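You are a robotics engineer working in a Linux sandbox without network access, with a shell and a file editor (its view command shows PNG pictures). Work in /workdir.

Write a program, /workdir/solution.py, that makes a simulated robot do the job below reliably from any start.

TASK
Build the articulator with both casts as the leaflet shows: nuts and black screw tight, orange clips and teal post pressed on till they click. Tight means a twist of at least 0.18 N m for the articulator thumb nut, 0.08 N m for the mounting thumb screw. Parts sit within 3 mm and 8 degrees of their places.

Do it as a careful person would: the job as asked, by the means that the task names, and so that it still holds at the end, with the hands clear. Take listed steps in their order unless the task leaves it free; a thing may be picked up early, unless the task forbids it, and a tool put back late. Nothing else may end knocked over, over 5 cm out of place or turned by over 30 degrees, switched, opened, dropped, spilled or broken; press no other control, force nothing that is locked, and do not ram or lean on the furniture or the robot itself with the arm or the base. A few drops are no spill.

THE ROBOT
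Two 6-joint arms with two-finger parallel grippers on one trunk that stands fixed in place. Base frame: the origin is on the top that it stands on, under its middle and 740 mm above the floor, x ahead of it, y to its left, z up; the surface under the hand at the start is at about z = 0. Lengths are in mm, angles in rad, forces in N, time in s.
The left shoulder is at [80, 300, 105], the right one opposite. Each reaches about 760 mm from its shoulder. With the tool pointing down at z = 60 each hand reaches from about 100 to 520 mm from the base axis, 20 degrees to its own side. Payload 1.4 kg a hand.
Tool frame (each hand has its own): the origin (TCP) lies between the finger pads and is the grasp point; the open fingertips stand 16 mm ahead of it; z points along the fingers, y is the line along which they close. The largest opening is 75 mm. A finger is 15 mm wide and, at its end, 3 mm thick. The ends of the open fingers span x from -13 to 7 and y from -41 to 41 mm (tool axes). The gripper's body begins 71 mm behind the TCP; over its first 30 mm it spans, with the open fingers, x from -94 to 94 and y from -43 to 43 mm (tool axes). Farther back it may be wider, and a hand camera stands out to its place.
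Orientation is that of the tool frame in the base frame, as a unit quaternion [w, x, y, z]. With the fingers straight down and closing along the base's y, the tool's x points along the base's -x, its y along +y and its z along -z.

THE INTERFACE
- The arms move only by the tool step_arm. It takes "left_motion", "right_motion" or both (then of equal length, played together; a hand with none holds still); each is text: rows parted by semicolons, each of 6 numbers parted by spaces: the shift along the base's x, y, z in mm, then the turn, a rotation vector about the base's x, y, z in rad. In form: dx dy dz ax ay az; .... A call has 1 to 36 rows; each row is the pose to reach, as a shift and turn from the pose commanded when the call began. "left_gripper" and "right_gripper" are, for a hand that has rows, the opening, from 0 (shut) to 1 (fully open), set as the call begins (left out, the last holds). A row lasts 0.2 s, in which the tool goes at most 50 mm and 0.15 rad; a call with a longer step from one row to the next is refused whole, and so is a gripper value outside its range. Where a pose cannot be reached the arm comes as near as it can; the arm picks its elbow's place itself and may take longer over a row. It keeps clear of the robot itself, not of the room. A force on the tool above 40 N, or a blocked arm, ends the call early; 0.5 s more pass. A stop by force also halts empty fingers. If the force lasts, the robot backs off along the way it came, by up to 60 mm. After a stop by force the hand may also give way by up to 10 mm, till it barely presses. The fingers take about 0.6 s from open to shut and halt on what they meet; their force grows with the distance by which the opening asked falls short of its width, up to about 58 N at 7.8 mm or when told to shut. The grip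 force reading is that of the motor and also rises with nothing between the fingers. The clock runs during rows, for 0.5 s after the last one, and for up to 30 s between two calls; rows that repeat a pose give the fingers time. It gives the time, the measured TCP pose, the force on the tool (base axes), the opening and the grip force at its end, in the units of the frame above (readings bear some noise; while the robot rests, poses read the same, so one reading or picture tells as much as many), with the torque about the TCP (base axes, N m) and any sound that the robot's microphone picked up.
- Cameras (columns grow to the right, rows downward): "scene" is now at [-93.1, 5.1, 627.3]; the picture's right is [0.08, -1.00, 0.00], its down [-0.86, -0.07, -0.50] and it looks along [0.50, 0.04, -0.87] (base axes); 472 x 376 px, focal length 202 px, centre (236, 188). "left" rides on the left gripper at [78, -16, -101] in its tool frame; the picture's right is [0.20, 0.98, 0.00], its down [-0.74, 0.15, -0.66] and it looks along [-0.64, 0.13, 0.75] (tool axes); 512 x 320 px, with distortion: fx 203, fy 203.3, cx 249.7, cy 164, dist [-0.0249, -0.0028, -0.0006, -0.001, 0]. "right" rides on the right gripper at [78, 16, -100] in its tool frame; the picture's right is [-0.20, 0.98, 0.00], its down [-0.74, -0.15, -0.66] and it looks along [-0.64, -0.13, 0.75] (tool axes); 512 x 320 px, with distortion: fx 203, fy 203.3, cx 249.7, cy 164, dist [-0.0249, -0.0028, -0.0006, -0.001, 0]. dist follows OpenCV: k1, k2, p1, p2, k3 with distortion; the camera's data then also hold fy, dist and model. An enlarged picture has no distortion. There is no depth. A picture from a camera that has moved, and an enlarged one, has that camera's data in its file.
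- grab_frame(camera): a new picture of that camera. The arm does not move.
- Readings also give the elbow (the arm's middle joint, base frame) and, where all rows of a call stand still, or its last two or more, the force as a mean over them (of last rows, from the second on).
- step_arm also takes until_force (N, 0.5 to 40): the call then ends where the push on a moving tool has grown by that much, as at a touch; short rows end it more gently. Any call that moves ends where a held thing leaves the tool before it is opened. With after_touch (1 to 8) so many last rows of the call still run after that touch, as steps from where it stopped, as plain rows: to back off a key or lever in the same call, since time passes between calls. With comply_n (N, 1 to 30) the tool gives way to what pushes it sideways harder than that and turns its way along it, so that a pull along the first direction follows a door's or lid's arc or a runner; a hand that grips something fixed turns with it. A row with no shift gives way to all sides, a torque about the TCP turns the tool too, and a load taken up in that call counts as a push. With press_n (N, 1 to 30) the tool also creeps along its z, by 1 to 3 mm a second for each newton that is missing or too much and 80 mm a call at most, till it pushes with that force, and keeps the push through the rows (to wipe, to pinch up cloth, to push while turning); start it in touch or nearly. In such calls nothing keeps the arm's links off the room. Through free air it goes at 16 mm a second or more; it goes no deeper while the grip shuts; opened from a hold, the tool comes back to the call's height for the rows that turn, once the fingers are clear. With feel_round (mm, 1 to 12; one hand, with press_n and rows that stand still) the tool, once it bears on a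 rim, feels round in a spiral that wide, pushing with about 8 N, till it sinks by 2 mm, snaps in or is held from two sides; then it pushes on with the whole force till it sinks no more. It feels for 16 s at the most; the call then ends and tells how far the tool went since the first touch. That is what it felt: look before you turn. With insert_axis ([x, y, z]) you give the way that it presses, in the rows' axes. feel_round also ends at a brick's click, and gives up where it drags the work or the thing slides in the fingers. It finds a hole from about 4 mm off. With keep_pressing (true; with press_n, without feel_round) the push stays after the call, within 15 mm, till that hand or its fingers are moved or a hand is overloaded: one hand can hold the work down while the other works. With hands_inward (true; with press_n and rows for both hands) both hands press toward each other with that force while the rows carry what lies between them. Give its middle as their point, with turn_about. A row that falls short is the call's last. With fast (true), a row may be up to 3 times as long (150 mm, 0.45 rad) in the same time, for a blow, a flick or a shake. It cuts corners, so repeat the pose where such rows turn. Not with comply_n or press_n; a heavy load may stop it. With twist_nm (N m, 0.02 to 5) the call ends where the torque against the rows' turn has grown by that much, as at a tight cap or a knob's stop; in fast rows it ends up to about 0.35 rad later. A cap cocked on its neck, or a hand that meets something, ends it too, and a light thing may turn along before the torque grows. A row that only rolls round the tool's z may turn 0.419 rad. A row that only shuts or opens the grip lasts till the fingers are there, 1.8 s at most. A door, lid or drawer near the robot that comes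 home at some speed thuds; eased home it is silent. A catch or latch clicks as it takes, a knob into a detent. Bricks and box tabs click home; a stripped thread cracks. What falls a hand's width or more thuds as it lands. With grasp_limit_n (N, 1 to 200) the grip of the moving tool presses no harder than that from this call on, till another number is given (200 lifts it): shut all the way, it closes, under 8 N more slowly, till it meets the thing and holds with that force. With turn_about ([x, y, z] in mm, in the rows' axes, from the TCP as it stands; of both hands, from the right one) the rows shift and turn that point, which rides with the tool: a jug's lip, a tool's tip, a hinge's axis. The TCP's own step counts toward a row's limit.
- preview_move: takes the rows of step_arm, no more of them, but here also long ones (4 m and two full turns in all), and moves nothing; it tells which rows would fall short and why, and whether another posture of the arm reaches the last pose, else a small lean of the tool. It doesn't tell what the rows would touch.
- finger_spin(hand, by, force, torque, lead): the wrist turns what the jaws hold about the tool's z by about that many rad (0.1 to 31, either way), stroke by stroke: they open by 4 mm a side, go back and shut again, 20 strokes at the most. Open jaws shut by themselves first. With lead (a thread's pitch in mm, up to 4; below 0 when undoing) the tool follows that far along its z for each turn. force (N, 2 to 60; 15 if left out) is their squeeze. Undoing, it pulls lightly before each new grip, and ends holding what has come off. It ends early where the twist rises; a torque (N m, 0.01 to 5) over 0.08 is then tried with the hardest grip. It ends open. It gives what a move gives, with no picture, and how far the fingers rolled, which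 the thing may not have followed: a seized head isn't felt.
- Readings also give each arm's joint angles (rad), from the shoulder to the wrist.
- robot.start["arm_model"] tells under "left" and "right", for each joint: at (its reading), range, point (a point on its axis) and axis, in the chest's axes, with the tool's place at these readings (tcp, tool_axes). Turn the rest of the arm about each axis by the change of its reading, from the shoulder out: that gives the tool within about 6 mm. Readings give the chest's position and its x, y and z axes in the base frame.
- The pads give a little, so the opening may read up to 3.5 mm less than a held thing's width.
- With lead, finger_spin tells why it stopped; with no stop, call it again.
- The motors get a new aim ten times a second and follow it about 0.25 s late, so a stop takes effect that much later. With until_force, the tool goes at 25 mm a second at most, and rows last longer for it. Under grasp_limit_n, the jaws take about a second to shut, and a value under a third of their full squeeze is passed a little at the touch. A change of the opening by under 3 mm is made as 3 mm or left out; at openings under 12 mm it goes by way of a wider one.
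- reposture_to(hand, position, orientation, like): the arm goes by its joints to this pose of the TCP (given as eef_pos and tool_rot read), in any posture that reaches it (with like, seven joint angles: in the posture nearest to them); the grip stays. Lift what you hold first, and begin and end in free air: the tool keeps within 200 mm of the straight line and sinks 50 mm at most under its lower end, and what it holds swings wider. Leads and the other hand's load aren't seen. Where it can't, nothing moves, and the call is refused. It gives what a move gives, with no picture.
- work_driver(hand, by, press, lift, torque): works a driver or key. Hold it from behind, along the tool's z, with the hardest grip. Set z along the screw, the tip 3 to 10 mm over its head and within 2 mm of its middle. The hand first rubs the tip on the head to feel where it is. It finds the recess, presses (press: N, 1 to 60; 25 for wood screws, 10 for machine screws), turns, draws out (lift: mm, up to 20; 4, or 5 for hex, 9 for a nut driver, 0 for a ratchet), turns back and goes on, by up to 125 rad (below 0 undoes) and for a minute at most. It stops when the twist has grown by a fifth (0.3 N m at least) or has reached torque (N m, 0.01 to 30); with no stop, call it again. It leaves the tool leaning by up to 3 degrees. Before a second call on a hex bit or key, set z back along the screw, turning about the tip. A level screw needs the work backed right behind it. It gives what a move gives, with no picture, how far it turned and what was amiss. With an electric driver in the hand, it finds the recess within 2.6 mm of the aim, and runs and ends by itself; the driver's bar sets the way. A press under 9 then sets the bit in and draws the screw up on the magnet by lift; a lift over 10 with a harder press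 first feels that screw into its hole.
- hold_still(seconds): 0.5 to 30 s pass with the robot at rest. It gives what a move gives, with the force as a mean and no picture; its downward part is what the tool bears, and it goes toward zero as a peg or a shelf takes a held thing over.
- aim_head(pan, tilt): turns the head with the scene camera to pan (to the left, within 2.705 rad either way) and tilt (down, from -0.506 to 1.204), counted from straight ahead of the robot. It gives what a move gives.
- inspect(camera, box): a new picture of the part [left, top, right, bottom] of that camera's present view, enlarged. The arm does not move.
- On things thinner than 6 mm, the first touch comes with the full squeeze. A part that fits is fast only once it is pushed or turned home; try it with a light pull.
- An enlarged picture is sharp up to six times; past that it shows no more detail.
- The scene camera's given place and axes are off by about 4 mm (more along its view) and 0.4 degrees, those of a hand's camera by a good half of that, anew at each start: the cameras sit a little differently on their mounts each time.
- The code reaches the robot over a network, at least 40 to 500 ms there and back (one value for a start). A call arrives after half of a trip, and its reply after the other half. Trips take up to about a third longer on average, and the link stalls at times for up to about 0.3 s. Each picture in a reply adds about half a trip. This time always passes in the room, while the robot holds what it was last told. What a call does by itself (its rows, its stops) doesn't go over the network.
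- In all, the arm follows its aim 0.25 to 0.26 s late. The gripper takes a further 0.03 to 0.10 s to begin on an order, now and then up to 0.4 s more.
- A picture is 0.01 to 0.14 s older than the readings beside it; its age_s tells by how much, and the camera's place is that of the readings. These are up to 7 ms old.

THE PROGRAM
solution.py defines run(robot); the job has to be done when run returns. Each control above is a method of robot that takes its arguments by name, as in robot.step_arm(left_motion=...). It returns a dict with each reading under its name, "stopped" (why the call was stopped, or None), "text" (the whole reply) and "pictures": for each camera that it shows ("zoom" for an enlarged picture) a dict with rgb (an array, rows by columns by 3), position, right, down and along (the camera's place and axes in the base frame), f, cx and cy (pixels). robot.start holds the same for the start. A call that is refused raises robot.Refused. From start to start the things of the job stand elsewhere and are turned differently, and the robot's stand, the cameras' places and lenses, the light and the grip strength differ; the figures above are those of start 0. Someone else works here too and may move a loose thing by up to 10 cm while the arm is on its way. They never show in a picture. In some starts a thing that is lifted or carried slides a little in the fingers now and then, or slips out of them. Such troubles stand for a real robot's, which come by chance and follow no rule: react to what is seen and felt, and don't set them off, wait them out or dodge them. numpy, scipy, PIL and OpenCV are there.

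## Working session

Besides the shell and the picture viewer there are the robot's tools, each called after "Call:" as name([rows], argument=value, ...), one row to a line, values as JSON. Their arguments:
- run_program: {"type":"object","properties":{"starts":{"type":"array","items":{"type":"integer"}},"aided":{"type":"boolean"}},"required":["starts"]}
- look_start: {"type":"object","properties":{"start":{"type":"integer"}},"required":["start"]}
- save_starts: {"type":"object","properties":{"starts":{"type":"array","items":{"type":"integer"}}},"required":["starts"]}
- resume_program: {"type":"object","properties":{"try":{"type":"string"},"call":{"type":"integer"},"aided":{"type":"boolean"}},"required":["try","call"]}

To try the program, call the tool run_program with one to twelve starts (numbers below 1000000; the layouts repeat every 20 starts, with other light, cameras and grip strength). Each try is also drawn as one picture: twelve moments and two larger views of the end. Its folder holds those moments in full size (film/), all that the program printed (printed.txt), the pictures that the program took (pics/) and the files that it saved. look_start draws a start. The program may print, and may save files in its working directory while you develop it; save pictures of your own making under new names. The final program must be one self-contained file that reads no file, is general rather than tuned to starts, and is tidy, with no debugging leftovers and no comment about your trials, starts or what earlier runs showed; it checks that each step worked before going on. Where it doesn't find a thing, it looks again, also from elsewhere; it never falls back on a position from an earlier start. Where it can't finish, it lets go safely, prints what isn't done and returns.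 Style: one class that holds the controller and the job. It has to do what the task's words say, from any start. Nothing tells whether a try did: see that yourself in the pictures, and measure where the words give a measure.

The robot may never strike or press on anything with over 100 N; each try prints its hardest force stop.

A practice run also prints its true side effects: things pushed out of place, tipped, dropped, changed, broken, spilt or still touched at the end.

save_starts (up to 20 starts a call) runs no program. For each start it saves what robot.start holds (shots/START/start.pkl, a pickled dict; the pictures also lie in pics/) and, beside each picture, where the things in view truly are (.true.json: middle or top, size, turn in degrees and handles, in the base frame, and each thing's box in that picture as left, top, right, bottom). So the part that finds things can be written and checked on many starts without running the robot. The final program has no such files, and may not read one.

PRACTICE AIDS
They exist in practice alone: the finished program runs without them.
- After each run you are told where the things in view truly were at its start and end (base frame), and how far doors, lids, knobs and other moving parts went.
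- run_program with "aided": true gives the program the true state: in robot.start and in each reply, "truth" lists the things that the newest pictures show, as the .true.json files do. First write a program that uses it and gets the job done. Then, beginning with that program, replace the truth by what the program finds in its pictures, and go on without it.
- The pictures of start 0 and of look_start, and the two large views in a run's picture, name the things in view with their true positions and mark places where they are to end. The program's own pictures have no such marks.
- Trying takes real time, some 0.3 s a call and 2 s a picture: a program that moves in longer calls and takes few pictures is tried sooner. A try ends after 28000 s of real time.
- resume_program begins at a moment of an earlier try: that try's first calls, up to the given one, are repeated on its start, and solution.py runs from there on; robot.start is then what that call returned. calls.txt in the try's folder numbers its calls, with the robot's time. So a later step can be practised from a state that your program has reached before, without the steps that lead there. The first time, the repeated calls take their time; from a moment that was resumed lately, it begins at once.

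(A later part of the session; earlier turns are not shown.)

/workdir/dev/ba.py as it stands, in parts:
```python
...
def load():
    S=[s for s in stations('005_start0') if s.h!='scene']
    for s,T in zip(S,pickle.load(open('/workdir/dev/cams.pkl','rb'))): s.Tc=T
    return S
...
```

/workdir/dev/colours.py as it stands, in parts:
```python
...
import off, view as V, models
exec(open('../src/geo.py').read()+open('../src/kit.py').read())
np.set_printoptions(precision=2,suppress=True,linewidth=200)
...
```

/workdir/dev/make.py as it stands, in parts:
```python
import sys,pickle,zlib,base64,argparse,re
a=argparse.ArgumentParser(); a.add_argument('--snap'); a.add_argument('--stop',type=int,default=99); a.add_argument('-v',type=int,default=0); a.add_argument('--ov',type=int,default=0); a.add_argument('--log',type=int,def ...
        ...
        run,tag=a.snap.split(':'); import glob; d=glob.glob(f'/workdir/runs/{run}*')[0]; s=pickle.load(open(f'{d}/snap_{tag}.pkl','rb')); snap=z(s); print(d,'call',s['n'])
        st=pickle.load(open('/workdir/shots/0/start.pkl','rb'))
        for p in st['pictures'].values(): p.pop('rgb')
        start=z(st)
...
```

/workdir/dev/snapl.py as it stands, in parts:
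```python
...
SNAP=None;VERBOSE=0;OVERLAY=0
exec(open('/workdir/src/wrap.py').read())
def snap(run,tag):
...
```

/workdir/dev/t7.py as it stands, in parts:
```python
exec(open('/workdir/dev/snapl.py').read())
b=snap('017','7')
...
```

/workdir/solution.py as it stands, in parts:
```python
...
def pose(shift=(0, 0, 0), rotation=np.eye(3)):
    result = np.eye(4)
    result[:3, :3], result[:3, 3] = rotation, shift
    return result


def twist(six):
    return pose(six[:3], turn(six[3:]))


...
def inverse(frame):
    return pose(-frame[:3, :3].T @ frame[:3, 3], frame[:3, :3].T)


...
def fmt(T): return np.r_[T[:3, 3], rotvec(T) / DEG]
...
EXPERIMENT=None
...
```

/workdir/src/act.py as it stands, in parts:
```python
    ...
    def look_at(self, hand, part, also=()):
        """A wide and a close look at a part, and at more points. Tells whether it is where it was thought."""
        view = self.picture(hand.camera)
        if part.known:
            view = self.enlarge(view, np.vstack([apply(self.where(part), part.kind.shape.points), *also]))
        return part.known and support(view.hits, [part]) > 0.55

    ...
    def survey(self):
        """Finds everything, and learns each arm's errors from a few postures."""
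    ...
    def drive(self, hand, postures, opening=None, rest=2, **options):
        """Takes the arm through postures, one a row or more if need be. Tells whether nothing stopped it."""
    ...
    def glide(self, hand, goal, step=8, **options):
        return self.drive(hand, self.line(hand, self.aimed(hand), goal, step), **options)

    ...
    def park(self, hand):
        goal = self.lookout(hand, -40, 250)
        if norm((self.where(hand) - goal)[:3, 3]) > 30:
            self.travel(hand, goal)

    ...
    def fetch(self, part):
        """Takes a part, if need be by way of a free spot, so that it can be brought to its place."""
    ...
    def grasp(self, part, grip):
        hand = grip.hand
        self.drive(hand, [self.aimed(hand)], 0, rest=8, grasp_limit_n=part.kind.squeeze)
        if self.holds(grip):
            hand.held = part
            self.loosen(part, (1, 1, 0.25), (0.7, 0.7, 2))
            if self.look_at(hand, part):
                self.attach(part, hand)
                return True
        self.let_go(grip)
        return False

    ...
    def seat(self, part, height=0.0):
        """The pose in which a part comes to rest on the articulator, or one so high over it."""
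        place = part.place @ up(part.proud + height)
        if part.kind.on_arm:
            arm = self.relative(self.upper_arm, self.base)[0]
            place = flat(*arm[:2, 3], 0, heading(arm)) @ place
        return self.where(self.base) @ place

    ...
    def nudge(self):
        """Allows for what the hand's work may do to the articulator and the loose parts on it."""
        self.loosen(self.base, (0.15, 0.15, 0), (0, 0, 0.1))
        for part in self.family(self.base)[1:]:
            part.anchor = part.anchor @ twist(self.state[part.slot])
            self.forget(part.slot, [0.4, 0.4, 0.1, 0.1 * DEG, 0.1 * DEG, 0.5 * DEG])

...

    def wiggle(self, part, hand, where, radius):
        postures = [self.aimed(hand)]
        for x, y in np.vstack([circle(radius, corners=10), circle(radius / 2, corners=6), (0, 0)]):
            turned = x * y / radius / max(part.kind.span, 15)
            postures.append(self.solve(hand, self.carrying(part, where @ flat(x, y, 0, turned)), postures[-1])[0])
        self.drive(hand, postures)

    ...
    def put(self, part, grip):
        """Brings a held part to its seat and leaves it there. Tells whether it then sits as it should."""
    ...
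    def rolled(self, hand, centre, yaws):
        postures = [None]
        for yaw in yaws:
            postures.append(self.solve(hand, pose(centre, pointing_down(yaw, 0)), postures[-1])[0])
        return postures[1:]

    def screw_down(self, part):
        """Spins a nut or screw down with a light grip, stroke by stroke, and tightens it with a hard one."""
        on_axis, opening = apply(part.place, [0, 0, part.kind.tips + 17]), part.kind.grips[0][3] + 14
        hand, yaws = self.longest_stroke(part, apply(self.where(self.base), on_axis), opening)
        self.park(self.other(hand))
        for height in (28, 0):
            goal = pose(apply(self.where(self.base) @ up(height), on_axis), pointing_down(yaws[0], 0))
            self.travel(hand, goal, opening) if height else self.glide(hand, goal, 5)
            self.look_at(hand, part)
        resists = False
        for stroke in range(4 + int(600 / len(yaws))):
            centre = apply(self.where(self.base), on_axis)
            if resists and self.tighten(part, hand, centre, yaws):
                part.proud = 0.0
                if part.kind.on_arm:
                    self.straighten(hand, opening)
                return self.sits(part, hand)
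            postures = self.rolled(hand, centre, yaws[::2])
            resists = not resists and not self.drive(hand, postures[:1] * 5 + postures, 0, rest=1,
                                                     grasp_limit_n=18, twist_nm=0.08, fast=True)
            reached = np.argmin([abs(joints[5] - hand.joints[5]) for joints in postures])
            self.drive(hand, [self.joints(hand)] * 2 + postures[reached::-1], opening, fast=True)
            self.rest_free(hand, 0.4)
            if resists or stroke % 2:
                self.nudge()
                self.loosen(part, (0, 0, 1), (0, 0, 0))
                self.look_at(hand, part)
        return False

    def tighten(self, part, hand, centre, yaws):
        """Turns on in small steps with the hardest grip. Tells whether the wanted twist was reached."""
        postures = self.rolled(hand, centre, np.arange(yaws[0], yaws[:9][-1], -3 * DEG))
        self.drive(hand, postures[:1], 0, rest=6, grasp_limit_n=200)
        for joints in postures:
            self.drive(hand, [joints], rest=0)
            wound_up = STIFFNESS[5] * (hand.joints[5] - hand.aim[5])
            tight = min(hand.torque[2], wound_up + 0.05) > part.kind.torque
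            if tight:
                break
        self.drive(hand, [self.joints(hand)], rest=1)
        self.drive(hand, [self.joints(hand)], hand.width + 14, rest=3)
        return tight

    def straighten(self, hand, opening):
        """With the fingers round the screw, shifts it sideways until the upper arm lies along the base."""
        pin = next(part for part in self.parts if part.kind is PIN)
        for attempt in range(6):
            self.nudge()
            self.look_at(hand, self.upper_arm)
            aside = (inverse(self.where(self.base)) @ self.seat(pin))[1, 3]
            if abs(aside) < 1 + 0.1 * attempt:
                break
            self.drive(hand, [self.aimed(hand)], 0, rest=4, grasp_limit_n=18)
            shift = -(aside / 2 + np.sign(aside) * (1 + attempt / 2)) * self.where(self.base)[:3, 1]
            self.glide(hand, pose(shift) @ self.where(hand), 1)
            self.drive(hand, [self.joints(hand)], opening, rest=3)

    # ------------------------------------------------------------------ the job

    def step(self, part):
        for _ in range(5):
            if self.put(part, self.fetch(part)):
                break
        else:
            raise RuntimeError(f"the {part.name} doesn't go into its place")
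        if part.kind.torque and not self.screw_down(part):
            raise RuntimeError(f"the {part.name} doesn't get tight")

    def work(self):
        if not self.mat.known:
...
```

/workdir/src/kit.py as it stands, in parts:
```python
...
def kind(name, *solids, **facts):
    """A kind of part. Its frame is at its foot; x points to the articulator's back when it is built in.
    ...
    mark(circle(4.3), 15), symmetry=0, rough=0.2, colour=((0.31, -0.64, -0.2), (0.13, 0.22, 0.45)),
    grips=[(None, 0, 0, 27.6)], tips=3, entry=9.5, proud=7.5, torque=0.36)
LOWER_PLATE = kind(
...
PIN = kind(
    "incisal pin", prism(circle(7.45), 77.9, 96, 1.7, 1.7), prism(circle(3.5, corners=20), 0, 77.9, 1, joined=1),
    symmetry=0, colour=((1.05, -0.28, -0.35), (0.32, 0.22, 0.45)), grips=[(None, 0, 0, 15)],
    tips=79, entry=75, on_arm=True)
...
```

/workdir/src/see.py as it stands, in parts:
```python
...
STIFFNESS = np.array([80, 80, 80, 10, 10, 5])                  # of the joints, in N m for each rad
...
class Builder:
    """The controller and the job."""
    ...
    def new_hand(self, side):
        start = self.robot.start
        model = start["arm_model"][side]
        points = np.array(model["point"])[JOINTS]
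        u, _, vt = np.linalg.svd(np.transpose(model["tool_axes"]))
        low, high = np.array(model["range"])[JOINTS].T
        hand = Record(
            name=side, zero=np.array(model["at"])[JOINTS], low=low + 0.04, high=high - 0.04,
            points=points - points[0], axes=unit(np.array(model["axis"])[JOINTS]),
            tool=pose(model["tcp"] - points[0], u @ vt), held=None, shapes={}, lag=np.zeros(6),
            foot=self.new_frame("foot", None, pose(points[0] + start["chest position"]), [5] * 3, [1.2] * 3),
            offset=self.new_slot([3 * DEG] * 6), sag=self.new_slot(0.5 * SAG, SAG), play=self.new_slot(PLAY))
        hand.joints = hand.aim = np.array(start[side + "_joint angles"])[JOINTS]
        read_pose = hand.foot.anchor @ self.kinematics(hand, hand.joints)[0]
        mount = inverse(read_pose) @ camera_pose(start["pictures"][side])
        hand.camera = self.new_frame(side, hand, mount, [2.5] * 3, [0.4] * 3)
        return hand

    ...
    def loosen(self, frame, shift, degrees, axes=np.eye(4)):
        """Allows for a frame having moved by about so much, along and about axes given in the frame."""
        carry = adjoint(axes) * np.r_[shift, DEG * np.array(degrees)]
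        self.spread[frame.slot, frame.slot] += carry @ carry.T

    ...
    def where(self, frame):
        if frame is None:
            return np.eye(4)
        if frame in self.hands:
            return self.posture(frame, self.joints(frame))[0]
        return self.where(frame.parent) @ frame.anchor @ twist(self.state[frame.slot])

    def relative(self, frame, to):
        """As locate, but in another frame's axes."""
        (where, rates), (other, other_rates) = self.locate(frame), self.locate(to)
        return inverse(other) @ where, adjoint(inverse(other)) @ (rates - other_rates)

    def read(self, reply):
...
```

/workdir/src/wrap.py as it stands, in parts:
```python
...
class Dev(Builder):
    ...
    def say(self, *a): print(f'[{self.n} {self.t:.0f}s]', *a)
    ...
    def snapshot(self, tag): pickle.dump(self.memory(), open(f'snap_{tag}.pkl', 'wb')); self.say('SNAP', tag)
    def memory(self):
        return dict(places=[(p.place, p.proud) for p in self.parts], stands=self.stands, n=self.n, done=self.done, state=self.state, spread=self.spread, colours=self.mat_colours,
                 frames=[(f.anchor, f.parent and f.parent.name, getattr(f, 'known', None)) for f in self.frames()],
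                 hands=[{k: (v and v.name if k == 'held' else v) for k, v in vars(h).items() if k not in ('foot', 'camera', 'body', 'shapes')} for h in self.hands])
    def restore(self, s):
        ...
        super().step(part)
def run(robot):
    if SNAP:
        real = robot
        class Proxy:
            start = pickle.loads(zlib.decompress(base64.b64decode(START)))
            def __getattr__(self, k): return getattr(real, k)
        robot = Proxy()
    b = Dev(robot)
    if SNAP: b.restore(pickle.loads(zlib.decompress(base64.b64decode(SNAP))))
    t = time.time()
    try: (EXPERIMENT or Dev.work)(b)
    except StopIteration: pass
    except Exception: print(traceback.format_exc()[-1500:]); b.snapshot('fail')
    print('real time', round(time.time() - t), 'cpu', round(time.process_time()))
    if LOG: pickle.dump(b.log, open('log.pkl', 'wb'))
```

Call:
resume_program(try="022_start0", call=749)

```text
start 0: the program ran to its end; ended at 1323 s after 83 calls; force stops 0; side effects: none; picture: runs/023_start0/film.png
truly, at the start (base frame, mm): column sleeve middle [286.0, 215.0, 39.0], turned -90.0 degrees; column sleeve middle [286.0, 265.0, 39.0], turned -90.0 degrees; hinge bridge middle [233.0, 315.0, 26.0], turned 0.0 degrees; pin table middle [266.0, -395.0, 14.0], turned -90.0 degrees; lower mounting plate middle [186.0, -220.0, 16.0], turned -90.0 degrees; lower study cast middle [184.0, -310.0, 22.0], turned -90.0 degrees; upper study cast middle [270.0, -315.0, 25.0], turned -90.0 degrees; upper mounting plate middle [274.0, -225.0, 14.0], turned -90.0 degrees; upper arm middle [236.0, 385.0, 23.0], turned -90.0 degrees; incisal pin middle [191.0, 460.0, 56.0], turned -90.0 degrees; articulator thumb nut middle [344.0,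 -240.0, 16.0], turned -90.0 degrees; hinge clip middle [231.0, 210.0, 15.0], turned -90.0 degrees; articulator thumb nut middle [344.0, -305.0, 16.0], turned -90.0 degrees; hinge clip middle [231.0, 262.0, 15.0], turned -90.0 degrees; rest post middle [176.0, 230.0, 22.0], turned -90.0 degrees; articulator leaflet middle [519.0, -239.0, 133.0], turned -93.0 degrees
truly, at the end (base frame, mm): column sleeve middle [310.0, 25.0, 53.0], turned -123.0 degrees; column sleeve middle [311.0, 145.0, 53.0], turned -122.0 degrees; hinge bridge middle [310.0, 85.0, 102.0], turned -90.0 degrees; pin table middle [174.0, 86.0, 28.0], turned 16.0 degrees; lower mounting plate middle [236.0, 85.0, 30.0], turned -90.0 degrees; lower study cast middle [232.0, 85.0, 46.0], turned -90.0 degrees; wax bite middle [232.0, 84.0, 61.0], turned -89.0 degrees; upper study cast middle [232.0, 84.0, 78.0], turned -89.0 degrees; upper mounting plate middle [236.0, 85.0, 96.0], turned -88.0 degrees; upper arm middle [237.0, 85.0, 110.0], turned -90.0 degrees; incisal pin middle [173.0, 85.0, 83.0], turned 134.0 degrees; articulator thumb nut middle [344.0, -240.0, 16.0], turned -90.0 degrees; hinge clip middle [310.0, 105.0, 120.0], turned -90.0 degrees; articulator thumb nut middle [344.0, -305.0, 16.0], turned -90.0 degrees; hinge clip middle [310.0, 65.0, 120.0], turned -89.0 degrees; mounting thumb screw middle [236.0, 85.0, 112.0], turned -150.0 degrees
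8 upp12:85 cli13:100 cli14:98 pos15:100 inc16:41 thu17:100 lef:100  
[804 1277s] arm [ 0.06  1.9  93.73  0.03  0.14 -1.8 ] 3.8436563653986724
[808 1286s]   pic l 203  [ 0.4 -0.2  0.2 -0.   0.1  0. ] mat:98 bas:97 bri3:96 thu4:73 thu5:88 pin7:93 low8:100 upp10:100 upp11:90 upp12:88 cli13:100 cli14:95 pos15:100 inc16:31 thu17:96 lef:97  
[809 1286s]   pic l 433  [-0.   0.1  0.   0.   0.   0. ] mat:100 bas:96 bri3:91 low6:77 pin7:97 low8:100 wax9:100 upp10:100 upp11:90 upp12:87 cli13:100 cli14:98 pos15:100 inc16:48 thu17:98 lef:100  
[809 1286s] arm [-0.02  1.92 93.78  0.03  0.16 -1.58] 3.6227810026466045
[813 1293s]   pic l 203  [ 0.4  0.1 -0.2 -0.1  0.2  0.1] mat:100 bas:100 bri3:94 thu4:66 thu5:94 pin7:100 low8:100 upp10:100 upp11:89 upp12:90 cli13:97 cli14:97 pos15:100 inc16:52 thu17:100 lef:100  
[814 1293s]   pic l 430  [-0.   0.1  0.   0.   0.   0. ] mat:100 bas:95 bri3:91 low6:70 pin7:94 low8:100 wax9:100 upp10:97 upp11:90 upp12:85 cli13:97 cli14:100 pos15:100 inc16:46 thu17:98 lef:100  
[814 1293s] arm [-0.12  1.32 93.81  0.04  0.19 -1.36] 2.791178807007654
[818 1301s]   pic l 203  [ 0.3 -0.1  0.2 -0.1  0.2  0. ] mat:98 bas:92 bri3:91 thu4:73 thu5:70 pin7:94 low8:100 upp10:95 upp11:88 upp12:91 cli13:97 cli14:97 pos15:100 inc16:47 thu17:100 lef:97  
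[819 1301s]   pic l 431  [-0.1  0.   0.   0.   0.   0. ] mat:100 bas:100 bri3:91 low6:77 pin7:94 low8:100 wax9:96 upp10:100 upp11:87 upp12:89 cli13:97 cli14:98 pos15:100 inc16:43 thu17:98 lef:100  
[819 1301s] arm [-0.16  1.26 93.82  0.05  0.22 -1.13] 2.482950304164561
[823 1308s]   pic l 203  [ 0.3 -0.1  0.5 -0.1  0.1  0.1] mat:100 bas:92 bri3:96 thu4:66 thu5:88 pin7:94 low8:100 upp10:95 upp11:84 upp12:91 cli13:88 cli14:97 pos15:100 inc16:57 thu17:100 lef:97  
[824 1308s]   pic l 429  [-0.1  0.1  0.   0.   0.   0. ] mat:100 bas:91 bri3:92 low6:73 pin7:92 low8:100 wax9:100 upp10:100 upp11:100 upp12:90 cli13:97 cli14:96 pos15:100 inc16:50 thu17:98 lef:100  
[824 1308s] arm [-0.17  0.84 93.83  0.05  0.21 -0.99] 1.9087908865970604
[828 1316s]   pic l 203  [ 0.4 -0.6 -0.2  0.1  0.1 -0.1] mat:98 bas:92 bri3:94 thu4:73 thu5:88 pin7:88 low8:100 upp10:95 upp11:88 upp12:88 cli13:97 cli14:97 pos15:100 inc16:50 thu17:96 lef:97  
[829 1316s]   pic l 431  [ 0.1  0.1  0.1  0.  -0.   0. ] mat:100 bas:94 bri3:94 low6:77 pin7:94 low8:100 wax9:100 upp10:100 upp11:87 upp12:91 cli13:100 cli14:98 pos15:100 inc16:64 thu17:97 lef:100  
[829 1316s] arm [-0.42  0.65 93.83  0.06  0.23 -0.81] 1.5239733639494375
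real time 281 cpu 11
```

```bash
cd /workdir; grep -v "pic l 4[23]" runs/023_start0/printed.txt | cut -c1-210 | head -70
```

```text
[750 0s]   pic l 203  [ 0.1  0.1 -0.   0.  -0.  -0. ] mat:98 bas:84 sle2:100 bri3:81 pin7:90 low8:100 wax9:76 upp10:95 upp11:88 upp12:51 cli14:100 inc16:78 thu17:96 lef:100  
[751 0s] arm [-0.25  0.74 93.64 -0.02 -0.   -0.36]
[752 0s]   pic l 203  [ 0.  0. -0.  0. -0. -0.] mat:98 bas:85 sle2:100 bri3:83 pin7:95 low8:100 wax9:70 upp10:95 upp11:88 upp12:92 cli14:96 inc16:81 thu17:96 lef:100  
[753 0s] arm [-0.22  1.64 93.66 -0.01 -0.05 -1.78]
[754 0s]   pic l 203  [ 0.  0. -0.  0.  0.  0.] mat:98 bas:86 sle2:100 bri3:81 pin7:95 low8:100 wax9:70 upp10:90 upp11:88 upp12:92 cli14:100 inc16:81 thu17:100 lef:100  
[755 0s] arm [-0.22  1.7  93.68 -0.01 -0.04 -1.82] 3.6718293670889324
[759 1230s]   pic l 203  [ 0.2 -0.1  0.2  0.1 -0.  -0.1] mat:100 bas:90 sle2:95 bri3:77 pin7:94 low8:100 wax9:70 upp10:86 upp11:86 upp12:92 cli14:96 inc16:80 thu17:100 lef:100  
[760 1230s] arm [-0.25  1.68 93.68 -0.   -0.03 -1.76] 3.5818926269061677
[764 1237s]   pic l 203  [ 0.6 -0.1  0.1 -0.   0.1 -0.1] mat:100 bas:86 sle2:100 bri3:75 pin7:90 low8:100 wax9:82 upp10:91 upp11:92 upp12:93 cli14:92 inc16:80 thu17:100 lef:97  
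[765 1237s] arm [-0.31  1.48 93.68 -0.   -0.01 -1.36] 2.9582521860885436
[769 1244s]   pic l 203  [ 0.7 -0.   0.1 -0.1  0.1 -0.2] mat:98 bas:86 sle2:100 bri3:79 pin7:95 low8:100 wax9:82 upp10:91 upp11:88 upp12:94 cli14:92 inc16:83 thu17:100 lef:100  
[770 1244s] arm [-0.4   1.25 93.67  0.    0.03 -1.02] 2.3519683327512695
[774 1251s]   pic l 203  [ 0.5 -0.1  0.  -0.   0.1 -0.2] mat:100 bas:85 sle2:100 bri3:77 pin7:100 low8:100 wax9:76 upp10:91 upp11:77 upp12:90 cli14:88 inc16:93 thu17:100 lef:100  
[775 1251s] arm [-0.02  0.61 93.66  0.01  0.07 -0.65] 1.3141570506985119
[775 1251s] SNAP s
[775 1251s]   roll: part z 89.6 tool off [-1.7  4.8 -0.2] base [234.76  85.9    0.86]
[777 1255s]     twist 0.02 0.04 J6 -14.9 25.6
[778 1256s]     twist 0.13 0.11 J6 -16.7 25.6
[779 1257s]     twist 0.43 0.27 J6 -17.4 25.6
[780 1258s]     twist 0.52 0.3 J6 -19.7 25.6
[781 1259s]     twist 0.54 0.35 J6 -21.8 25.7
[782 1260s]     twist 0.43 0.27 J6 -25.2 25.6
[783 1260s]     twist 0.31 0.24 J6 -28.2 25.4
[784 1261s]     twist 0.37 0.24 J6 -30.8 25.6
[785 1262s]     twist 0.44 0.27 J6 -33.1 25.4
[786 1263s]     twist 0.49 0.31 J6 -35.3 25.4
[787 1264s]     twist 0.57 0.36 J6 -37.5 25.4
[788 1265s]     twist 0.48 0.31 J6 -40.7 25.4
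[789 1266s]     twist 0.34 0.25 J6 -44.0 25.4
[790 1267s]     twist 0.37 0.23 J6 -46.9 25.4
[791 1268s]     twist 0.48 0.26 J6 -49.3 25.4
[792 1269s]     twist 0.58 0.32 J6 -51.4 25.4
[793 1270s]     twist 0.6 0.34 J6 -53.9 25.4
[794 1270s]     twist 0.51 0.3 J6 -57.1 25.4
[795 1271s]     twist 0.31 0.26 J6 -60.3 25.4
[796 1272s]     twist 0.36 0.21 J6 -63.7 25.4
[797 1273s]     twist 0.41 0.25 J6 -66.0 25.4
[798 1274s]     twist 0.55 0.32 J6 -68.0 25.4
[800 1277s] False
[801 1277s]   pic l 203  [ 0.2 -0.3  0.2 -0.1  0.2 -0.1] mat:96 bas:97 bri3:98 thu4:66 thu5:94 pin7:87 low8:100 upp10:95 upp11:95 upp12:88 cli13:100 cli14:97 pos15:100 inc16:42 thu17:100 lef:100  
[802 1277s] arm [ 0.01  1.84 93.68  0.01  0.09 -1.83] 3.81999725134591
[803 1277s]   pic l 203  [-0.1 -0.   0.  -0.   0.   0. ] mat:97 bas:100 bri3:94 thu4:66 thu5:94 pin7:93 low8:100 upp10:95 upp11:90 upp12:89 cli13:97 cli14:97 pos15:100 inc16:42 thu17:100 lef:100  
[804 1277s] arm [ 0.06  1.9  93.73  0.03  0.14 -1.8 ] 3.8436563653986724
[808 1286s]   pic l 203  [ 0.4 -0.2  0.2 -0.   0.1  0. ] mat:98 bas:97 bri3:96 thu4:73 thu5:88 pin7:93 low8:100 upp10:100 upp11:90 upp12:88 cli13:100 cli14:95 pos15:100 inc16:31 thu17:96 lef:97  
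[809 1286s] arm [-0.02  1.92 93.78  0.03  0.16 -1.58] 3.6227810026466045
[813 1293s]   pic l 203  [ 0.4  0.1 -0.2 -0.1  0.2  0.1] mat:100 bas:100 bri3:94 thu4:66 thu5:94 pin7:100 low8:100 upp10:100 upp11:89 upp12:90 cli13:97 cli14:97 pos15:100 inc16:52 thu17:100 lef:100  
[814 1293s] arm [-0.12  1.32 93.81  0.04  0.19 -1.36] 2.791178807007654
[818 1301s]   pic l 203  [ 0.3 -0.1  0.2 -0.1  0.2  0. ] mat:98 bas:92 bri3:91 thu4:73 thu5:70 pin7:94 low8:100 upp10:95 upp11:88 upp12:91 cli13:97 cli14:97 pos15:100 inc16:47 thu17:100 lef:97  
[819 1301s] arm [-0.16  1.26 93.82  0.05  0.22 -1.13] 2.482950304164561
[823 1308s]   pic l 203  [ 0.3 -0.1  0.5 -0.1  0.1  0.1] mat:100 bas:92 bri3:96 thu4:66 thu5:88 pin7:94 low8:100 upp10:95 upp11:84 upp12:91 cli13:88 cli14:97 pos15:100 inc16:57 thu17:100 lef:97  
[824 1308s] arm [-0.17  0.84 93.83  0.05  0.21 -0.99] 1.9087908865970604
[828 1316s]   pic l 203  [ 0.4 -0.6 -0.2  0.1  0.1 -0.1] mat:98 bas:92 bri3:94 thu4:73 thu5:88 pin7:88 low8:100 upp10:95 upp11:88 upp12:88 cli13:97 cli14:97 pos15:100 inc16:50 thu17:96 lef:97  
[829 1316s] arm [-0.42  0.65 93.83  0.06  0.23 -0.81] 1.5239733639494375
real time 281 cpu 11
```

```bash
cd /workdir && python3 - <<'E'
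p='src/act.py'; s=open(p).read()
a=s.index("    def tighten(self"); 
s=s[:a]+'''    def tighten(self, part, hand, centre, yaws):
        """With the hardest grip, keeps the last joint wound up by the wanted twist and lets the arm follow.
        Tells whether the part stopped turning under that twist."""
        postures = np.array(self.rolled(hand, centre, yaws[:9]))
        self.drive(hand, [postures[0]], 0, rest=6, grasp_limit_n=200)
        tight = False
        while not tight and hand.joints[5] > postures[-1, 5]:
            joints = np.array([np.interp(-hand.joints[5], -postures[:, 5], column) for column in postures.T])
            joints[5] = hand.joints[5] - (part.kind.torque + 0.06) / STIFFNESS[5] - hand.lag[5]
            if not self.drive(hand, [joints], rest=0):
                break
            tight = STIFFNESS[5] * (hand.joints[5] - hand.aim[5]) > part.kind.torque
        joints[5] = hand.joints[5]
        self.drive(hand, [joints], rest=1)
        self.drive(hand, [joints], hand.width + 14, rest=3)
        return tight

    def straighten(self, screw, hand, opening):
        """With the fingers round the screw, shifts it sideways until the upper arm lies along the base."""
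        pin = next(part for part in self.parts if part.kind is PIN)
        tool = self.where(hand)
        for attempt in range(6):
            self.nudge()
            self.look_at(hand, self.upper_arm)
            aside = (inverse(self.where(self.base)) @ self.seat(pin))[1, 3]
            if abs(aside) < 1.2 + 0.1 * attempt:
                break
            tool[:2, 3] = self.where(screw)[:2, 3]
            self.glide(hand, tool, opening=0, rest=5, grasp_limit_n=18)
            shift = -(aside / 2 + np.sign(aside) * (2 + attempt / 2)) * self.where(self.base)[:3, 1]
            self.glide(hand, pose(shift) @ tool, 1)
            self.drive(hand, [self.joints(hand)], opening, rest=3)

    # ------------------------------------------------------------------ the job

    def step(self, part):
        for _ in range(5):
            if self.put(part, self.fetch(part)):
                break
        else:
            raise RuntimeError(f"the {part.name} doesn't go into its place")
        if part.kind.torque and not self.screw_down(part):
            raise RuntimeError(f"the {part.name} doesn't get tight")

    def withdraw(self):
        """Lays down whatever the hands still hold and takes them clear of the work."""
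        for hand in sorted(self.hands, key=lambda hand: abs(self.where(hand)[1, 3])):
            try:
                if hand.held:
                    self.put_aside(hand.held, hand.grip)
                self.park(hand)
            except (RuntimeError, self.robot.Refused) as trouble:
                print(f"The {hand.name} hand isn't clear: {trouble}.")

    def work(self):
        if not self.mat.known:
            self.survey()
        for part in self.parts[self.done:]:
            self.step(part)
            self.done += 1

    def build(self):
        try:
            self.work()
        except (RuntimeError, self.robot.Refused) as trouble:
            print(f"Giving up: {trouble}.")
        self.withdraw()
        missing = [part.name for part in self.parts[self.done:]]
        print("Not done: " + ", ".join(missing) + "." if missing else "The articulator is built.")
'''
s=s.replace("self.straighten(hand, opening)","self.straighten(part, hand, opening)")
s=s.replace("            hand.held = part\n            self.loosen(part, (1, 1, 0.25)","            hand.held, hand.grip = part, grip\n            self.loosen(part, (1, 1, 0.25)")
open(p,'w').write(s)
p='src/see.py'; s=open(p).read()
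s=s.replace("held=None, shapes={}, lag=np.zeros(6),","held=None, grip=None, shapes={}, lag=np.zeros(6),")
open(p,'w').write(s)
p='src/kit.py'; s=open(p).read()
s=s.replace("torque=0.36","torque=0.32")
open(p,'w').write(s)
open('src/end.py','w').write('''

def run(robot):
    Builder(robot).build()
''')
p='src/wrap.py'; s=open(p).read()
s=s.replace("if k not in ('foot', 'camera', 'body', 'shapes')","if k not in ('foot', 'camera', 'body', 'shapes', 'grip')")
s=s.replace("try: (EXPERIMENT or Dev.work)(b)","try: (EXPERIMENT or Dev.build)(b)")
s=s.replace("    def wiggle(","""    def withdraw(self): self.snapshot('end'); super().withdraw()
    def straighten(self, *a):
        super().straighten(*a); self.say('arm', fmt(self.relative(self.upper_arm, self.base)[0]))
    def put_aside(self, part, grip): self.say('PUT ASIDE', part.name, grip.hand.width); super().put_aside(part, grip)
    def wiggle(""",1)
s=s.replace("    print('real time'","    print('real clock', time.strftime('%H:%M:%S'))\n    print('real time'")
open(p,'w').write(s)
p='dev/make.py'; s=open(p).read()
s=s.replace("st=pickle.load(open('/workdir/shots/0/start.pkl','rb'))","st=pickle.load(open(f'/workdir/shots/{d.split(\"start\")[-1]}/start.pkl' if not os.path.exists(d+'/start.pkl') else d+'/start.pkl','rb'))").replace("import sys,","import os,sys,").replace("p.pop('rgb')","p.pop('rgb',0)")
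open(p,'w').write(s)
p='src/wrap.py'; s=open(p).read()
s=s.replace("    b = Dev(robot)\n","    pickle.dump({**robot.start, 'pictures': {c: {k: v for k, v in p.items() if k != 'rgb'} for c, p in robot.start['pictures'].items()}}, open('start.pkl', 'wb'))\n    b = Dev(robot)\n")
open(p,'w').write(s)
p='dev/snapl.py'; s=open(p).read()
s=s.replace("open('/workdir/shots/0/start.pkl','rb')","open(d+'/start.pkl' if os.path.exists(d+'/start.pkl') else '/workdir/shots/0/start.pkl','rb')")
open(p,'w').write(s)
E
python3 dev/make.py; python3 -m pyflakes solution.py 2>/dev/null | head
```

```text
(no output)
```

Call:
run_program(starts=[21,22,23])

```text
start 21: the program ran to its end; ended at 1636 s after 869 calls; force stops 0; side effects: none; picture: runs/024_start21/film.png
truly, at the start (base frame, mm): column sleeve middle [286.0, 215.0, 39.0], turned -90.0 degrees; column sleeve middle [286.0, 265.0, 39.0], turned -90.0 degrees; hinge bridge middle [233.0, 315.0, 26.0], turned 0.0 degrees; pin table middle [266.0, -395.0, 14.0], turned -90.0 degrees; lower mounting plate middle [186.0, -220.0, 16.0], turned -90.0 degrees; lower study cast middle [184.0, -310.0, 22.0], turned -90.0 degrees; upper study cast middle [270.0, -315.0, 25.0], turned -90.0 degrees; upper mounting plate middle [274.0, -225.0, 14.0], turned -90.0 degrees; upper arm middle [236.0, 385.0, 23.0], turned -90.0 degrees; incisal pin middle [191.0, 460.0, 56.0], turned -90.0 degrees; articulator thumb nut middle [344.0, -240.0, 16.0], turned -90.0 degrees; hinge clip middle [231.0, 210.0, 15.0], turned -90.0 degrees; articulator thumb nut middle [344.0, -305.0, 16.0], turned -90.0 degrees; hinge clip middle [231.0, 262.0, 15.0], turned -90.0 degrees; rest post middle [176.0, 230.0,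 22.0], turned -90.0 degrees; jaw leaflet middle [551.0, 255.0, 133.0], turned -90.0 degrees
truly, at the end (base frame, mm): column sleeve middle [310.0, 26.0, 53.0], turned -122.0 degrees; column sleeve middle [310.0, 146.0, 53.0], turned -108.0 degrees; hinge bridge middle [310.0, 86.0, 102.0], turned -90.0 degrees; pin table middle [174.0, 86.0, 28.0], turned -15.0 degrees; lower mounting plate middle [237.0, 86.0, 30.0], turned -90.0 degrees; lower study cast middle [232.0, 86.0, 46.0], turned -90.0 degrees; wax bite middle [232.0, 86.0, 61.0], turned -90.0 degrees; upper study cast middle [232.0, 86.0, 78.0], turned -90.0 degrees; upper mounting plate middle [236.0, 86.0, 96.0], turned -90.0 degrees; upper arm middle [238.0, 86.0, 110.0], turned -91.0 degrees; incisal pin middle [174.0, 86.0, 83.0], turned 150.0 degrees; articulator thumb nut middle [311.0, 146.0, 103.0], turned -76.0 degrees; hinge clip middle [310.0, 106.0, 120.0], turned -90.0 degrees; articulator thumb nut middle [310.0, 26.0, 103.0], turned -83.0 degrees; hinge clip middle [310.0, 66.0, 120.0], turned -90.0 degrees; mounting thumb screw middle [236.0, 86.0, 112.0], turned 176.0 degrees
236.7   83.7   -0.55]
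[780 1457s]   roll: part z 95.4 tool off [-0.2 -0.  -0.5] base [236.7   83.7   -0.55]
[784 1463s]   roll: part z 95.1 tool off [-1.7 -0.1  0.1] base [236.81  83.73  -0.54]
[786 1470s]   roll: part z 95.1 tool off [1.  0.8 1. ] base [236.81  83.73  -0.54]
[790 1477s]   roll: part z 94.4 tool off [-0.4 -0.5  0. ] base [236.83  83.83  -0.56]
[792 1484s]   roll: part z 94.4 tool off [-0.1 -0.6 -0.5] base [236.83  83.83  -0.56]
[796 1492s]   roll: part z 94.2 tool off [-0.3 -0.1 -0.2] base [236.84  83.64  -0.53]
[798 1501s]   roll: part z 94.2 tool off [ 0.6 -0.2  0.5] base [236.84  83.64  -0.53]
[802 1509s]   roll: part z 93.7 tool off [-0.4 -0.4  0.2] base [236.82  83.59  -0.5 ]
[804 1516s]   roll: part z 93.7 tool off [ 0.1  0.6 -0.5] base [236.82  83.59  -0.5 ]
[808 1523s]   roll: part z 93.6 tool off [-0.2 -0.1  0. ] base [236.92  83.43  -0.43]
[810 1530s]   roll: part z 93.6 tool off [ 0.   0.7 -0.6] base [236.92  83.43  -0.43]
[814 1537s]   roll: part z 93.1 tool off [ 0.4 -0.4  0.7] base [236.9   83.34  -0.4 ]
[816 1544s]   roll: part z 93.1 tool off [-0.5 -0.2 -0.4] base [236.9   83.34  -0.4 ]
[820 1550s]   roll: part z 92.5 tool off [ 0.5 -0.  -0.2] base [236.89  83.34  -0.43]
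[822 1559s]   roll: part z 92.5 tool off [ 0.1 -0.9  0.3] base [236.89  83.34  -0.43]
[826 1567s]   roll: part z 91.3 tool off [ 0.1 -0.1  0.3] base [236.84  83.64  -0.57]
[828 1574s]   roll: part z 91.3 tool off [-0.6  0.6  0.1] base [236.84  83.64  -0.57]
[832 1580s]   roll: part z 91.3 tool off [ 0.3  0.7 -0.4] base [236.9   83.49  -0.44]
[833 1585s] step_arm {'stopped': 'stopped in row 10 (left hand): the torque grew by the amount asked; the commanded pose is now the measured one'}
[836 1588s]   roll: part z 91.4 tool off [ 0.4 -0.4 -0.3] base [236.85  83.35  -0.39]
[838 1592s]     twist 0.14 0.07 J6 -16.8 25.5
[839 1593s]     twist 0.17 0.13 J6 -18.3 25.5
[840 1594s]     twist 0.13 0.14 J6 -19.6 25.5
[841 1595s]     twist 0.2 0.14 J6 -21.0 25.5
[842 1596s]     twist 0.18 0.13 J6 -22.5 25.5
[843 1597s]     twist 0.16 0.12 J6 -24.2 25.5
[844 1598s]     twist 0.23 0.12 J6 -25.8 25.5
[845 1599s]     twist 0.38 0.21 J6 -26.3 25.5
[864 1621s] arm [-0.4   0.26 93.76  0.02  0.07 -0.71]
[866 1621s]   misfit 0.48 [-0.2  0.4  0.5] [-0.2  0.2  0.8]
[866 1621s] placed thumb screw (17) [ -0.6    0.55  91.05  -0.     0.35 -89.89] base [236.7   82.74   8.01   0.01  -0.02  -0.28]
[866 1621s] SNAP end
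The articulator is built.
real clock 00:54:57
real time 3131 cpu 121

start 22: the program ran to its end; ended at 1382 s after 801 calls; force stops 0; side effects: none; picture: runs/024_start22/film.png
truly, at the start (base frame, mm): column sleeve middle [286.0, 215.0, 39.0], turned -90.0 degrees; column sleeve middle [286.0, 265.0, 39.0], turned -90.0 degrees; hinge bridge middle [233.0, 315.0, 26.0], turned 0.0 degrees; pin table middle [266.0, -395.0, 14.0], turned -90.0 degrees; lower mounting plate middle [186.0, -220.0, 16.0], turned -90.0 degrees; lower study cast middle [184.0, -310.0, 22.0], turned -90.0 degrees; upper study cast middle [270.0, -315.0, 25.0], turned -90.0 degrees; upper mounting plate middle [274.0, -225.0, 14.0], turned -90.0 degrees; upper arm middle [236.0, 385.0, 23.0], turned -90.0 degrees; articulator thumb nut middle [344.0, -240.0, 16.0], turned -90.0 degrees; hinge clip middle [231.0, 210.0, 15.0], turned -90.0 degrees; articulator thumb nut middle [344.0, -305.0, 16.0], turned -90.0 degrees; hinge clip middle [231.0, 262.0, 15.0], turned -90.0 degrees; jaw leaflet middle [551.0, 255.0, 133.0], turned -90.0 degrees; articulator leaflet middle [554.0, -235.0, 133.0], turned -84.0 degrees; articulator base middle [243.0, 85.0, 61.0], turned -90.0 degrees
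truly, at the end (base frame, mm): column sleeve middle [299.0, 18.0, 53.0], turned -93.0 degrees; column sleeve middle [242.0, 123.0, 53.0], turned -92.0 degrees; hinge bridge middle [270.0, 71.0, 102.0], turned -62.0 degrees; pin table middle [265.0, -395.0, 14.0], turned -90.0 degrees; lower mounting plate middle [185.0, -220.0, 16.0], turned -90.0 degrees; lower study cast middle [183.0, -310.0, 22.0], turned -90.0 degrees; wax bite middle [180.0, -398.0, 13.0], turned -90.0 degrees; upper study cast middle [269.0, -315.0, 25.0], turned -90.0 degrees; upper mounting plate middle [273.0, -225.0, 14.0], turned -90.0 degrees; upper arm middle [234.0, 385.0, 23.0], turned -90.0 degrees; articulator thumb nut middle [298.0, 18.0, 103.0], turned -52.0 degrees; hinge clip middle [230.0, 210.0, 15.0], turned -90.0 degrees; articulator thumb nut middle [242.0, 124.0, 103.0], turned -29.0 degrees; hinge clip middle [230.0, 262.0, 15.0], turned -90.0 degrees; mounting thumb screw middle [235.0, 460.0, 32.0], turned -90.0 degrees; jaw leaflet middle [551.0, 255.0, 133.0], turned -90.0 degrees
w the measured one'}
[764 1313s]   pic l 203  [-0.2  0.6  0.   0.  -0.  -0. ] mat:98 bas:25 bri3:72 thu4:94 thu5:92 lef:97  
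[765 1313s]   pic l 1156  [-0.  0.  0.  0.  0.  0.] bas:16 bri3:100 thu5:100 lef:100  
[765 1313s]   roll: part z 87.1 tool off [3.  6.5 0.1] base [239.17  93.04  -3.26]
[766 1316s] step_arm {'stopped': 'stopped in row 4 (left hand): the held thing left the tool; the commanded pose is now the measured one'}
[767 1318s]     twist 0.04 -0.53 J6 102.0 0.0
[768 1319s]     twist 0.1 -0.52 J6 91.6 0.0
[769 1320s]     twist 0.02 -0.54 J6 81.0 0.0
[770 1322s]     twist 0.08 -0.51 J6 70.8 0.0
[771 1323s]     twist 0.03 -0.51 J6 60.6 0.0
[772 1324s]     twist -0.01 -0.5 J6 50.6 0.0
[773 1325s]     twist -0.01 -0.49 J6 40.6 0.0
[775 1328s]   roll: part z 87.1 tool off [ 3.2 18.3  2.3] base [239.17  93.04  -3.26]
[777 1331s]   pic l 203  [-2.8  1.2  1.9 -0.2  0.3 -0.4] mat:79 bas:12 sle1:100 bri3:18 thu4:4 thu5:92 lef:93  
[777 1331s] REFIT base False mat:79 bas:13 sle1:100 bri3:20 thu4:12 thu5:90 lef:93 [238.81  92.53   8.01  -0.01  -0.01  -3.61]
[778 1331s]   roll: part z 86.6 tool off [ 4.4  3.8 -2. ] base [238.81  92.53  -3.61]
[779 1338s] step_arm {'stopped': 'stopped in row 13 (left hand): the held thing left the tool; the commanded pose is now the measured one'}
[782 1341s]   roll: part z 86.6 tool off [5.1 4.7 1. ] base [238.82  92.53  -3.61]
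[784 1346s]     twist 0.04 -0.74 J6 98.5 0.0
[785 1347s]     twist 0.02 -0.73 J6 85.8 0.0
[786 1348s]     twist 0.0 -0.69 J6 73.5 0.0
[787 1350s]     twist 0.01 -0.69 J6 61.2 0.0
[788 1351s]     twist -0.01 -0.67 J6 49.2 0.0
[790 1354s]   roll: part z 86.6 tool off [-9.6 17.6  1.5] base [238.82  92.53  -3.61]
[791 1356s] step_arm {'left hand out of reach, approached as far as the arm can': 'row 1 (row 1: joint 4 at its end (1 is at the shoulder); short by 7.0 mm and 0.035 rad)'}
[793 1356s]   roll: part z 86.6 tool off [-8.6 19.   1.6] base [238.82  92.53  -3.61]
[795 1365s]   roll: part z 86.6 tool off [-25.7  19.9   1.4] base [238.82  92.53  -3.61]
[796 1368s] step_arm {'stopped': 'stopped in row 8 (left hand): the held thing left the tool; the commanded pose is now the measured one'}
Giving up: the thumb nut (5) doesn't get tight.
[799 1371s] SNAP end
Not done: thumb nut (5), lower plate (6), pin table (7), lower cast (8), wax bite (9), upper cast (10), upper plate (11), upper arm (12), clip (13), clip (14), post (15), incisal pin (16), thumb screw (17).
real clock 00:58:11
real time 3325 cpu 68

start 23: the program ran to its end; ended at 896 s after 492 calls; force stops 0; side effects: none; picture: runs/024_start23/film.png
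truly, at the start (base frame, mm): column sleeve middle [286.0, 215.0, 39.0], turned -90.0 degrees; column sleeve middle [286.0, 265.0, 39.0], turned -90.0 degrees; hinge bridge middle [233.0, 315.0, 26.0], turned 0.0 degrees; pin table middle [266.0, -395.0, 14.0], turned -90.0 degrees; lower mounting plate middle [186.0, -220.0, 16.0], turned -90.0 degrees; lower study cast middle [184.0, -310.0, 22.0], turned -90.0 degrees; upper study cast middle [270.0, -315.0, 25.0], turned -90.0 degrees; upper mounting plate middle [274.0, -225.0, 14.0], turned -90.0 degrees; upper arm middle [236.0, 385.0, 23.0], turned -90.0 degrees; incisal pin middle [191.0, 460.0, 56.0], turned -90.0 degrees; articulator thumb nut middle [344.0, -240.0, 16.0], turned -90.0 degrees; hinge clip middle [231.0, 210.0, 15.0], turned -90.0 degrees; articulator thumb nut middle [344.0, -305.0, 16.0], turned -90.0 degrees; hinge clip middle [231.0, 262.0, 15.0], turned -90.0 degrees; rest post middle [176.0, 230.0, 22.0], turned -90.0 degrees; jaw leaflet middle [551.0, 255.0, 133.0], turned -90.0 degrees
truly, at the end (base frame, mm): column sleeve middle [298.0, 32.0, 53.0], turned -156.0 degrees; column sleeve middle [367.0, 130.0, 53.0], turned -157.0 degrees; hinge bridge middle [332.0, 81.0, 102.0], turned -125.0 degrees; pin table middle [265.0, -395.0, 14.0], turned -90.0 degrees; lower mounting plate middle [186.0, -220.0, 16.0], turned -90.0 degrees; lower study cast middle [183.0, -310.0, 22.0], turned -90.0 degrees; wax bite middle [181.0, -398.0, 13.0], turned -90.0 degrees; upper study cast middle [269.0, -315.0, 25.0], turned -90.0 degrees; upper mounting plate middle [274.0, -225.0, 14.0], turned -90.0 degrees; upper arm middle [235.0, 385.0, 23.0], turned -90.0 degrees; articulator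 thumb nut middle [298.0, 32.0, 103.0], turned -109.0 degrees; hinge clip middle [231.0, 210.0, 15.0], turned -90.0 degrees; articulator thumb nut middle [367.0, 131.0, 103.0], turned -61.0 degrees; hinge clip middle [231.0, 262.0, 15.0], turned -90.0 degrees; mounting thumb screw middle [236.0, 460.0, 32.0], turned -90.0 degrees; rest post middle [176.0, 230.0, 22.0], turned -90.0 degrees
-18.2   2.8  -2.9] base [233.2   86.42   0.43]
[440 802s] step_arm {'stopped': 'stopped in row 14 (left hand): the held thing left the tool; the commanded pose is now the measured one'}
[443 806s]   roll: part z 87.7 tool off [28.3  4.9 -1.4] base [233.22  86.42   0.44]
[445 809s]     twist 0.02 -0.07 J6 111.2 0.0
[446 810s]     twist -0.02 -0.09 J6 105.8 0.0
[447 811s]     twist 0.01 -0.08 J6 100.5 0.0
[448 812s]     twist 0.02 -0.04 J6 95.6 0.0
[449 813s]     twist 0.01 -0.06 J6 90.6 0.0
[450 814s]     twist 0.05 -0.05 J6 85.6 0.0
[451 814s]     twist 0.03 -0.09 J6 80.2 0.0
[452 815s]     twist 0.09 -0.09 J6 74.8 0.0
[453 816s]     twist 0.06 -0.07 J6 69.6 0.0
[454 817s]     twist 0.04 -0.07 J6 64.5 0.0
[455 818s]     twist 0.03 -0.08 J6 59.2 0.0
[456 819s]     twist 0.03 -0.08 J6 53.9 0.0
[458 821s]   roll: part z 87.7 tool off [ -2.  -15.1   1.1] base [233.22  86.42   0.44]
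[461 824s]   roll: part z 87.7 tool off [ 22.  -18.1   1.9] base [233.24  86.4    0.44]
[463 837s]   roll: part z 87.7 tool off [-15.5   1.1  -3.6] base [233.24  86.4    0.44]
[464 841s] step_arm {'stopped': 'stopped in row 14 (left hand): the held thing left the tool; the commanded pose is now the measured one'}
[467 845s]   roll: part z 87.7 tool off [28.3  4.7 -1.1] base [233.25  86.39   0.44]
[469 848s]     twist 0.0 -0.18 J6 108.9 0.0
[470 849s]     twist 0.01 -0.19 J6 102.4 0.0
[471 850s]     twist 0.04 -0.17 J6 96.0 0.0
[472 851s]     twist 0.03 -0.14 J6 90.0 0.0
[473 852s]     twist 0.0 -0.09 J6 84.6 0.0
[474 852s]     twist 0.04 -0.12 J6 78.9 0.0
[475 853s]     twist 0.03 -0.09 J6 73.5 0.0
[476 854s]     twist 0.06 -0.1 J6 68.0 0.0
[477 855s]     twist 0.04 -0.06 J6 62.9 0.0
[478 856s]     twist 0.02 -0.09 J6 57.5 0.0
[479 857s]     twist 0.02 -0.1 J6 52.1 0.0
[481 860s]   roll: part z 87.7 tool off [  3.1 -14.6  -0.6] base [233.25  86.39   0.44]
[482 862s]   roll: part z 87.7 tool off [ 23.1 -10.7   0.5] base [233.25  86.39   0.44]
[486 874s]   roll: part z 87.7 tool off [-18.9   1.4  -4.4] base [233.24  86.38   0.44]
[487 881s] step_arm {'stopped': 'stopped in row 22 (left hand): the torque grew by the amount asked; the commanded pose is now the measured one'}
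Giving up: the thumb nut (5) doesn't get tight.
[490 886s] SNAP end
Not done: thumb nut (5), lower plate (6), pin table (7), lower cast (8), wax bite (9), upper cast (10), upper plate (11), upper arm (12), clip (13), clip (14), post (15), incisal pin (16), thumb screw (17).
real clock 00:36:21
real time 2015 cpu 67
```

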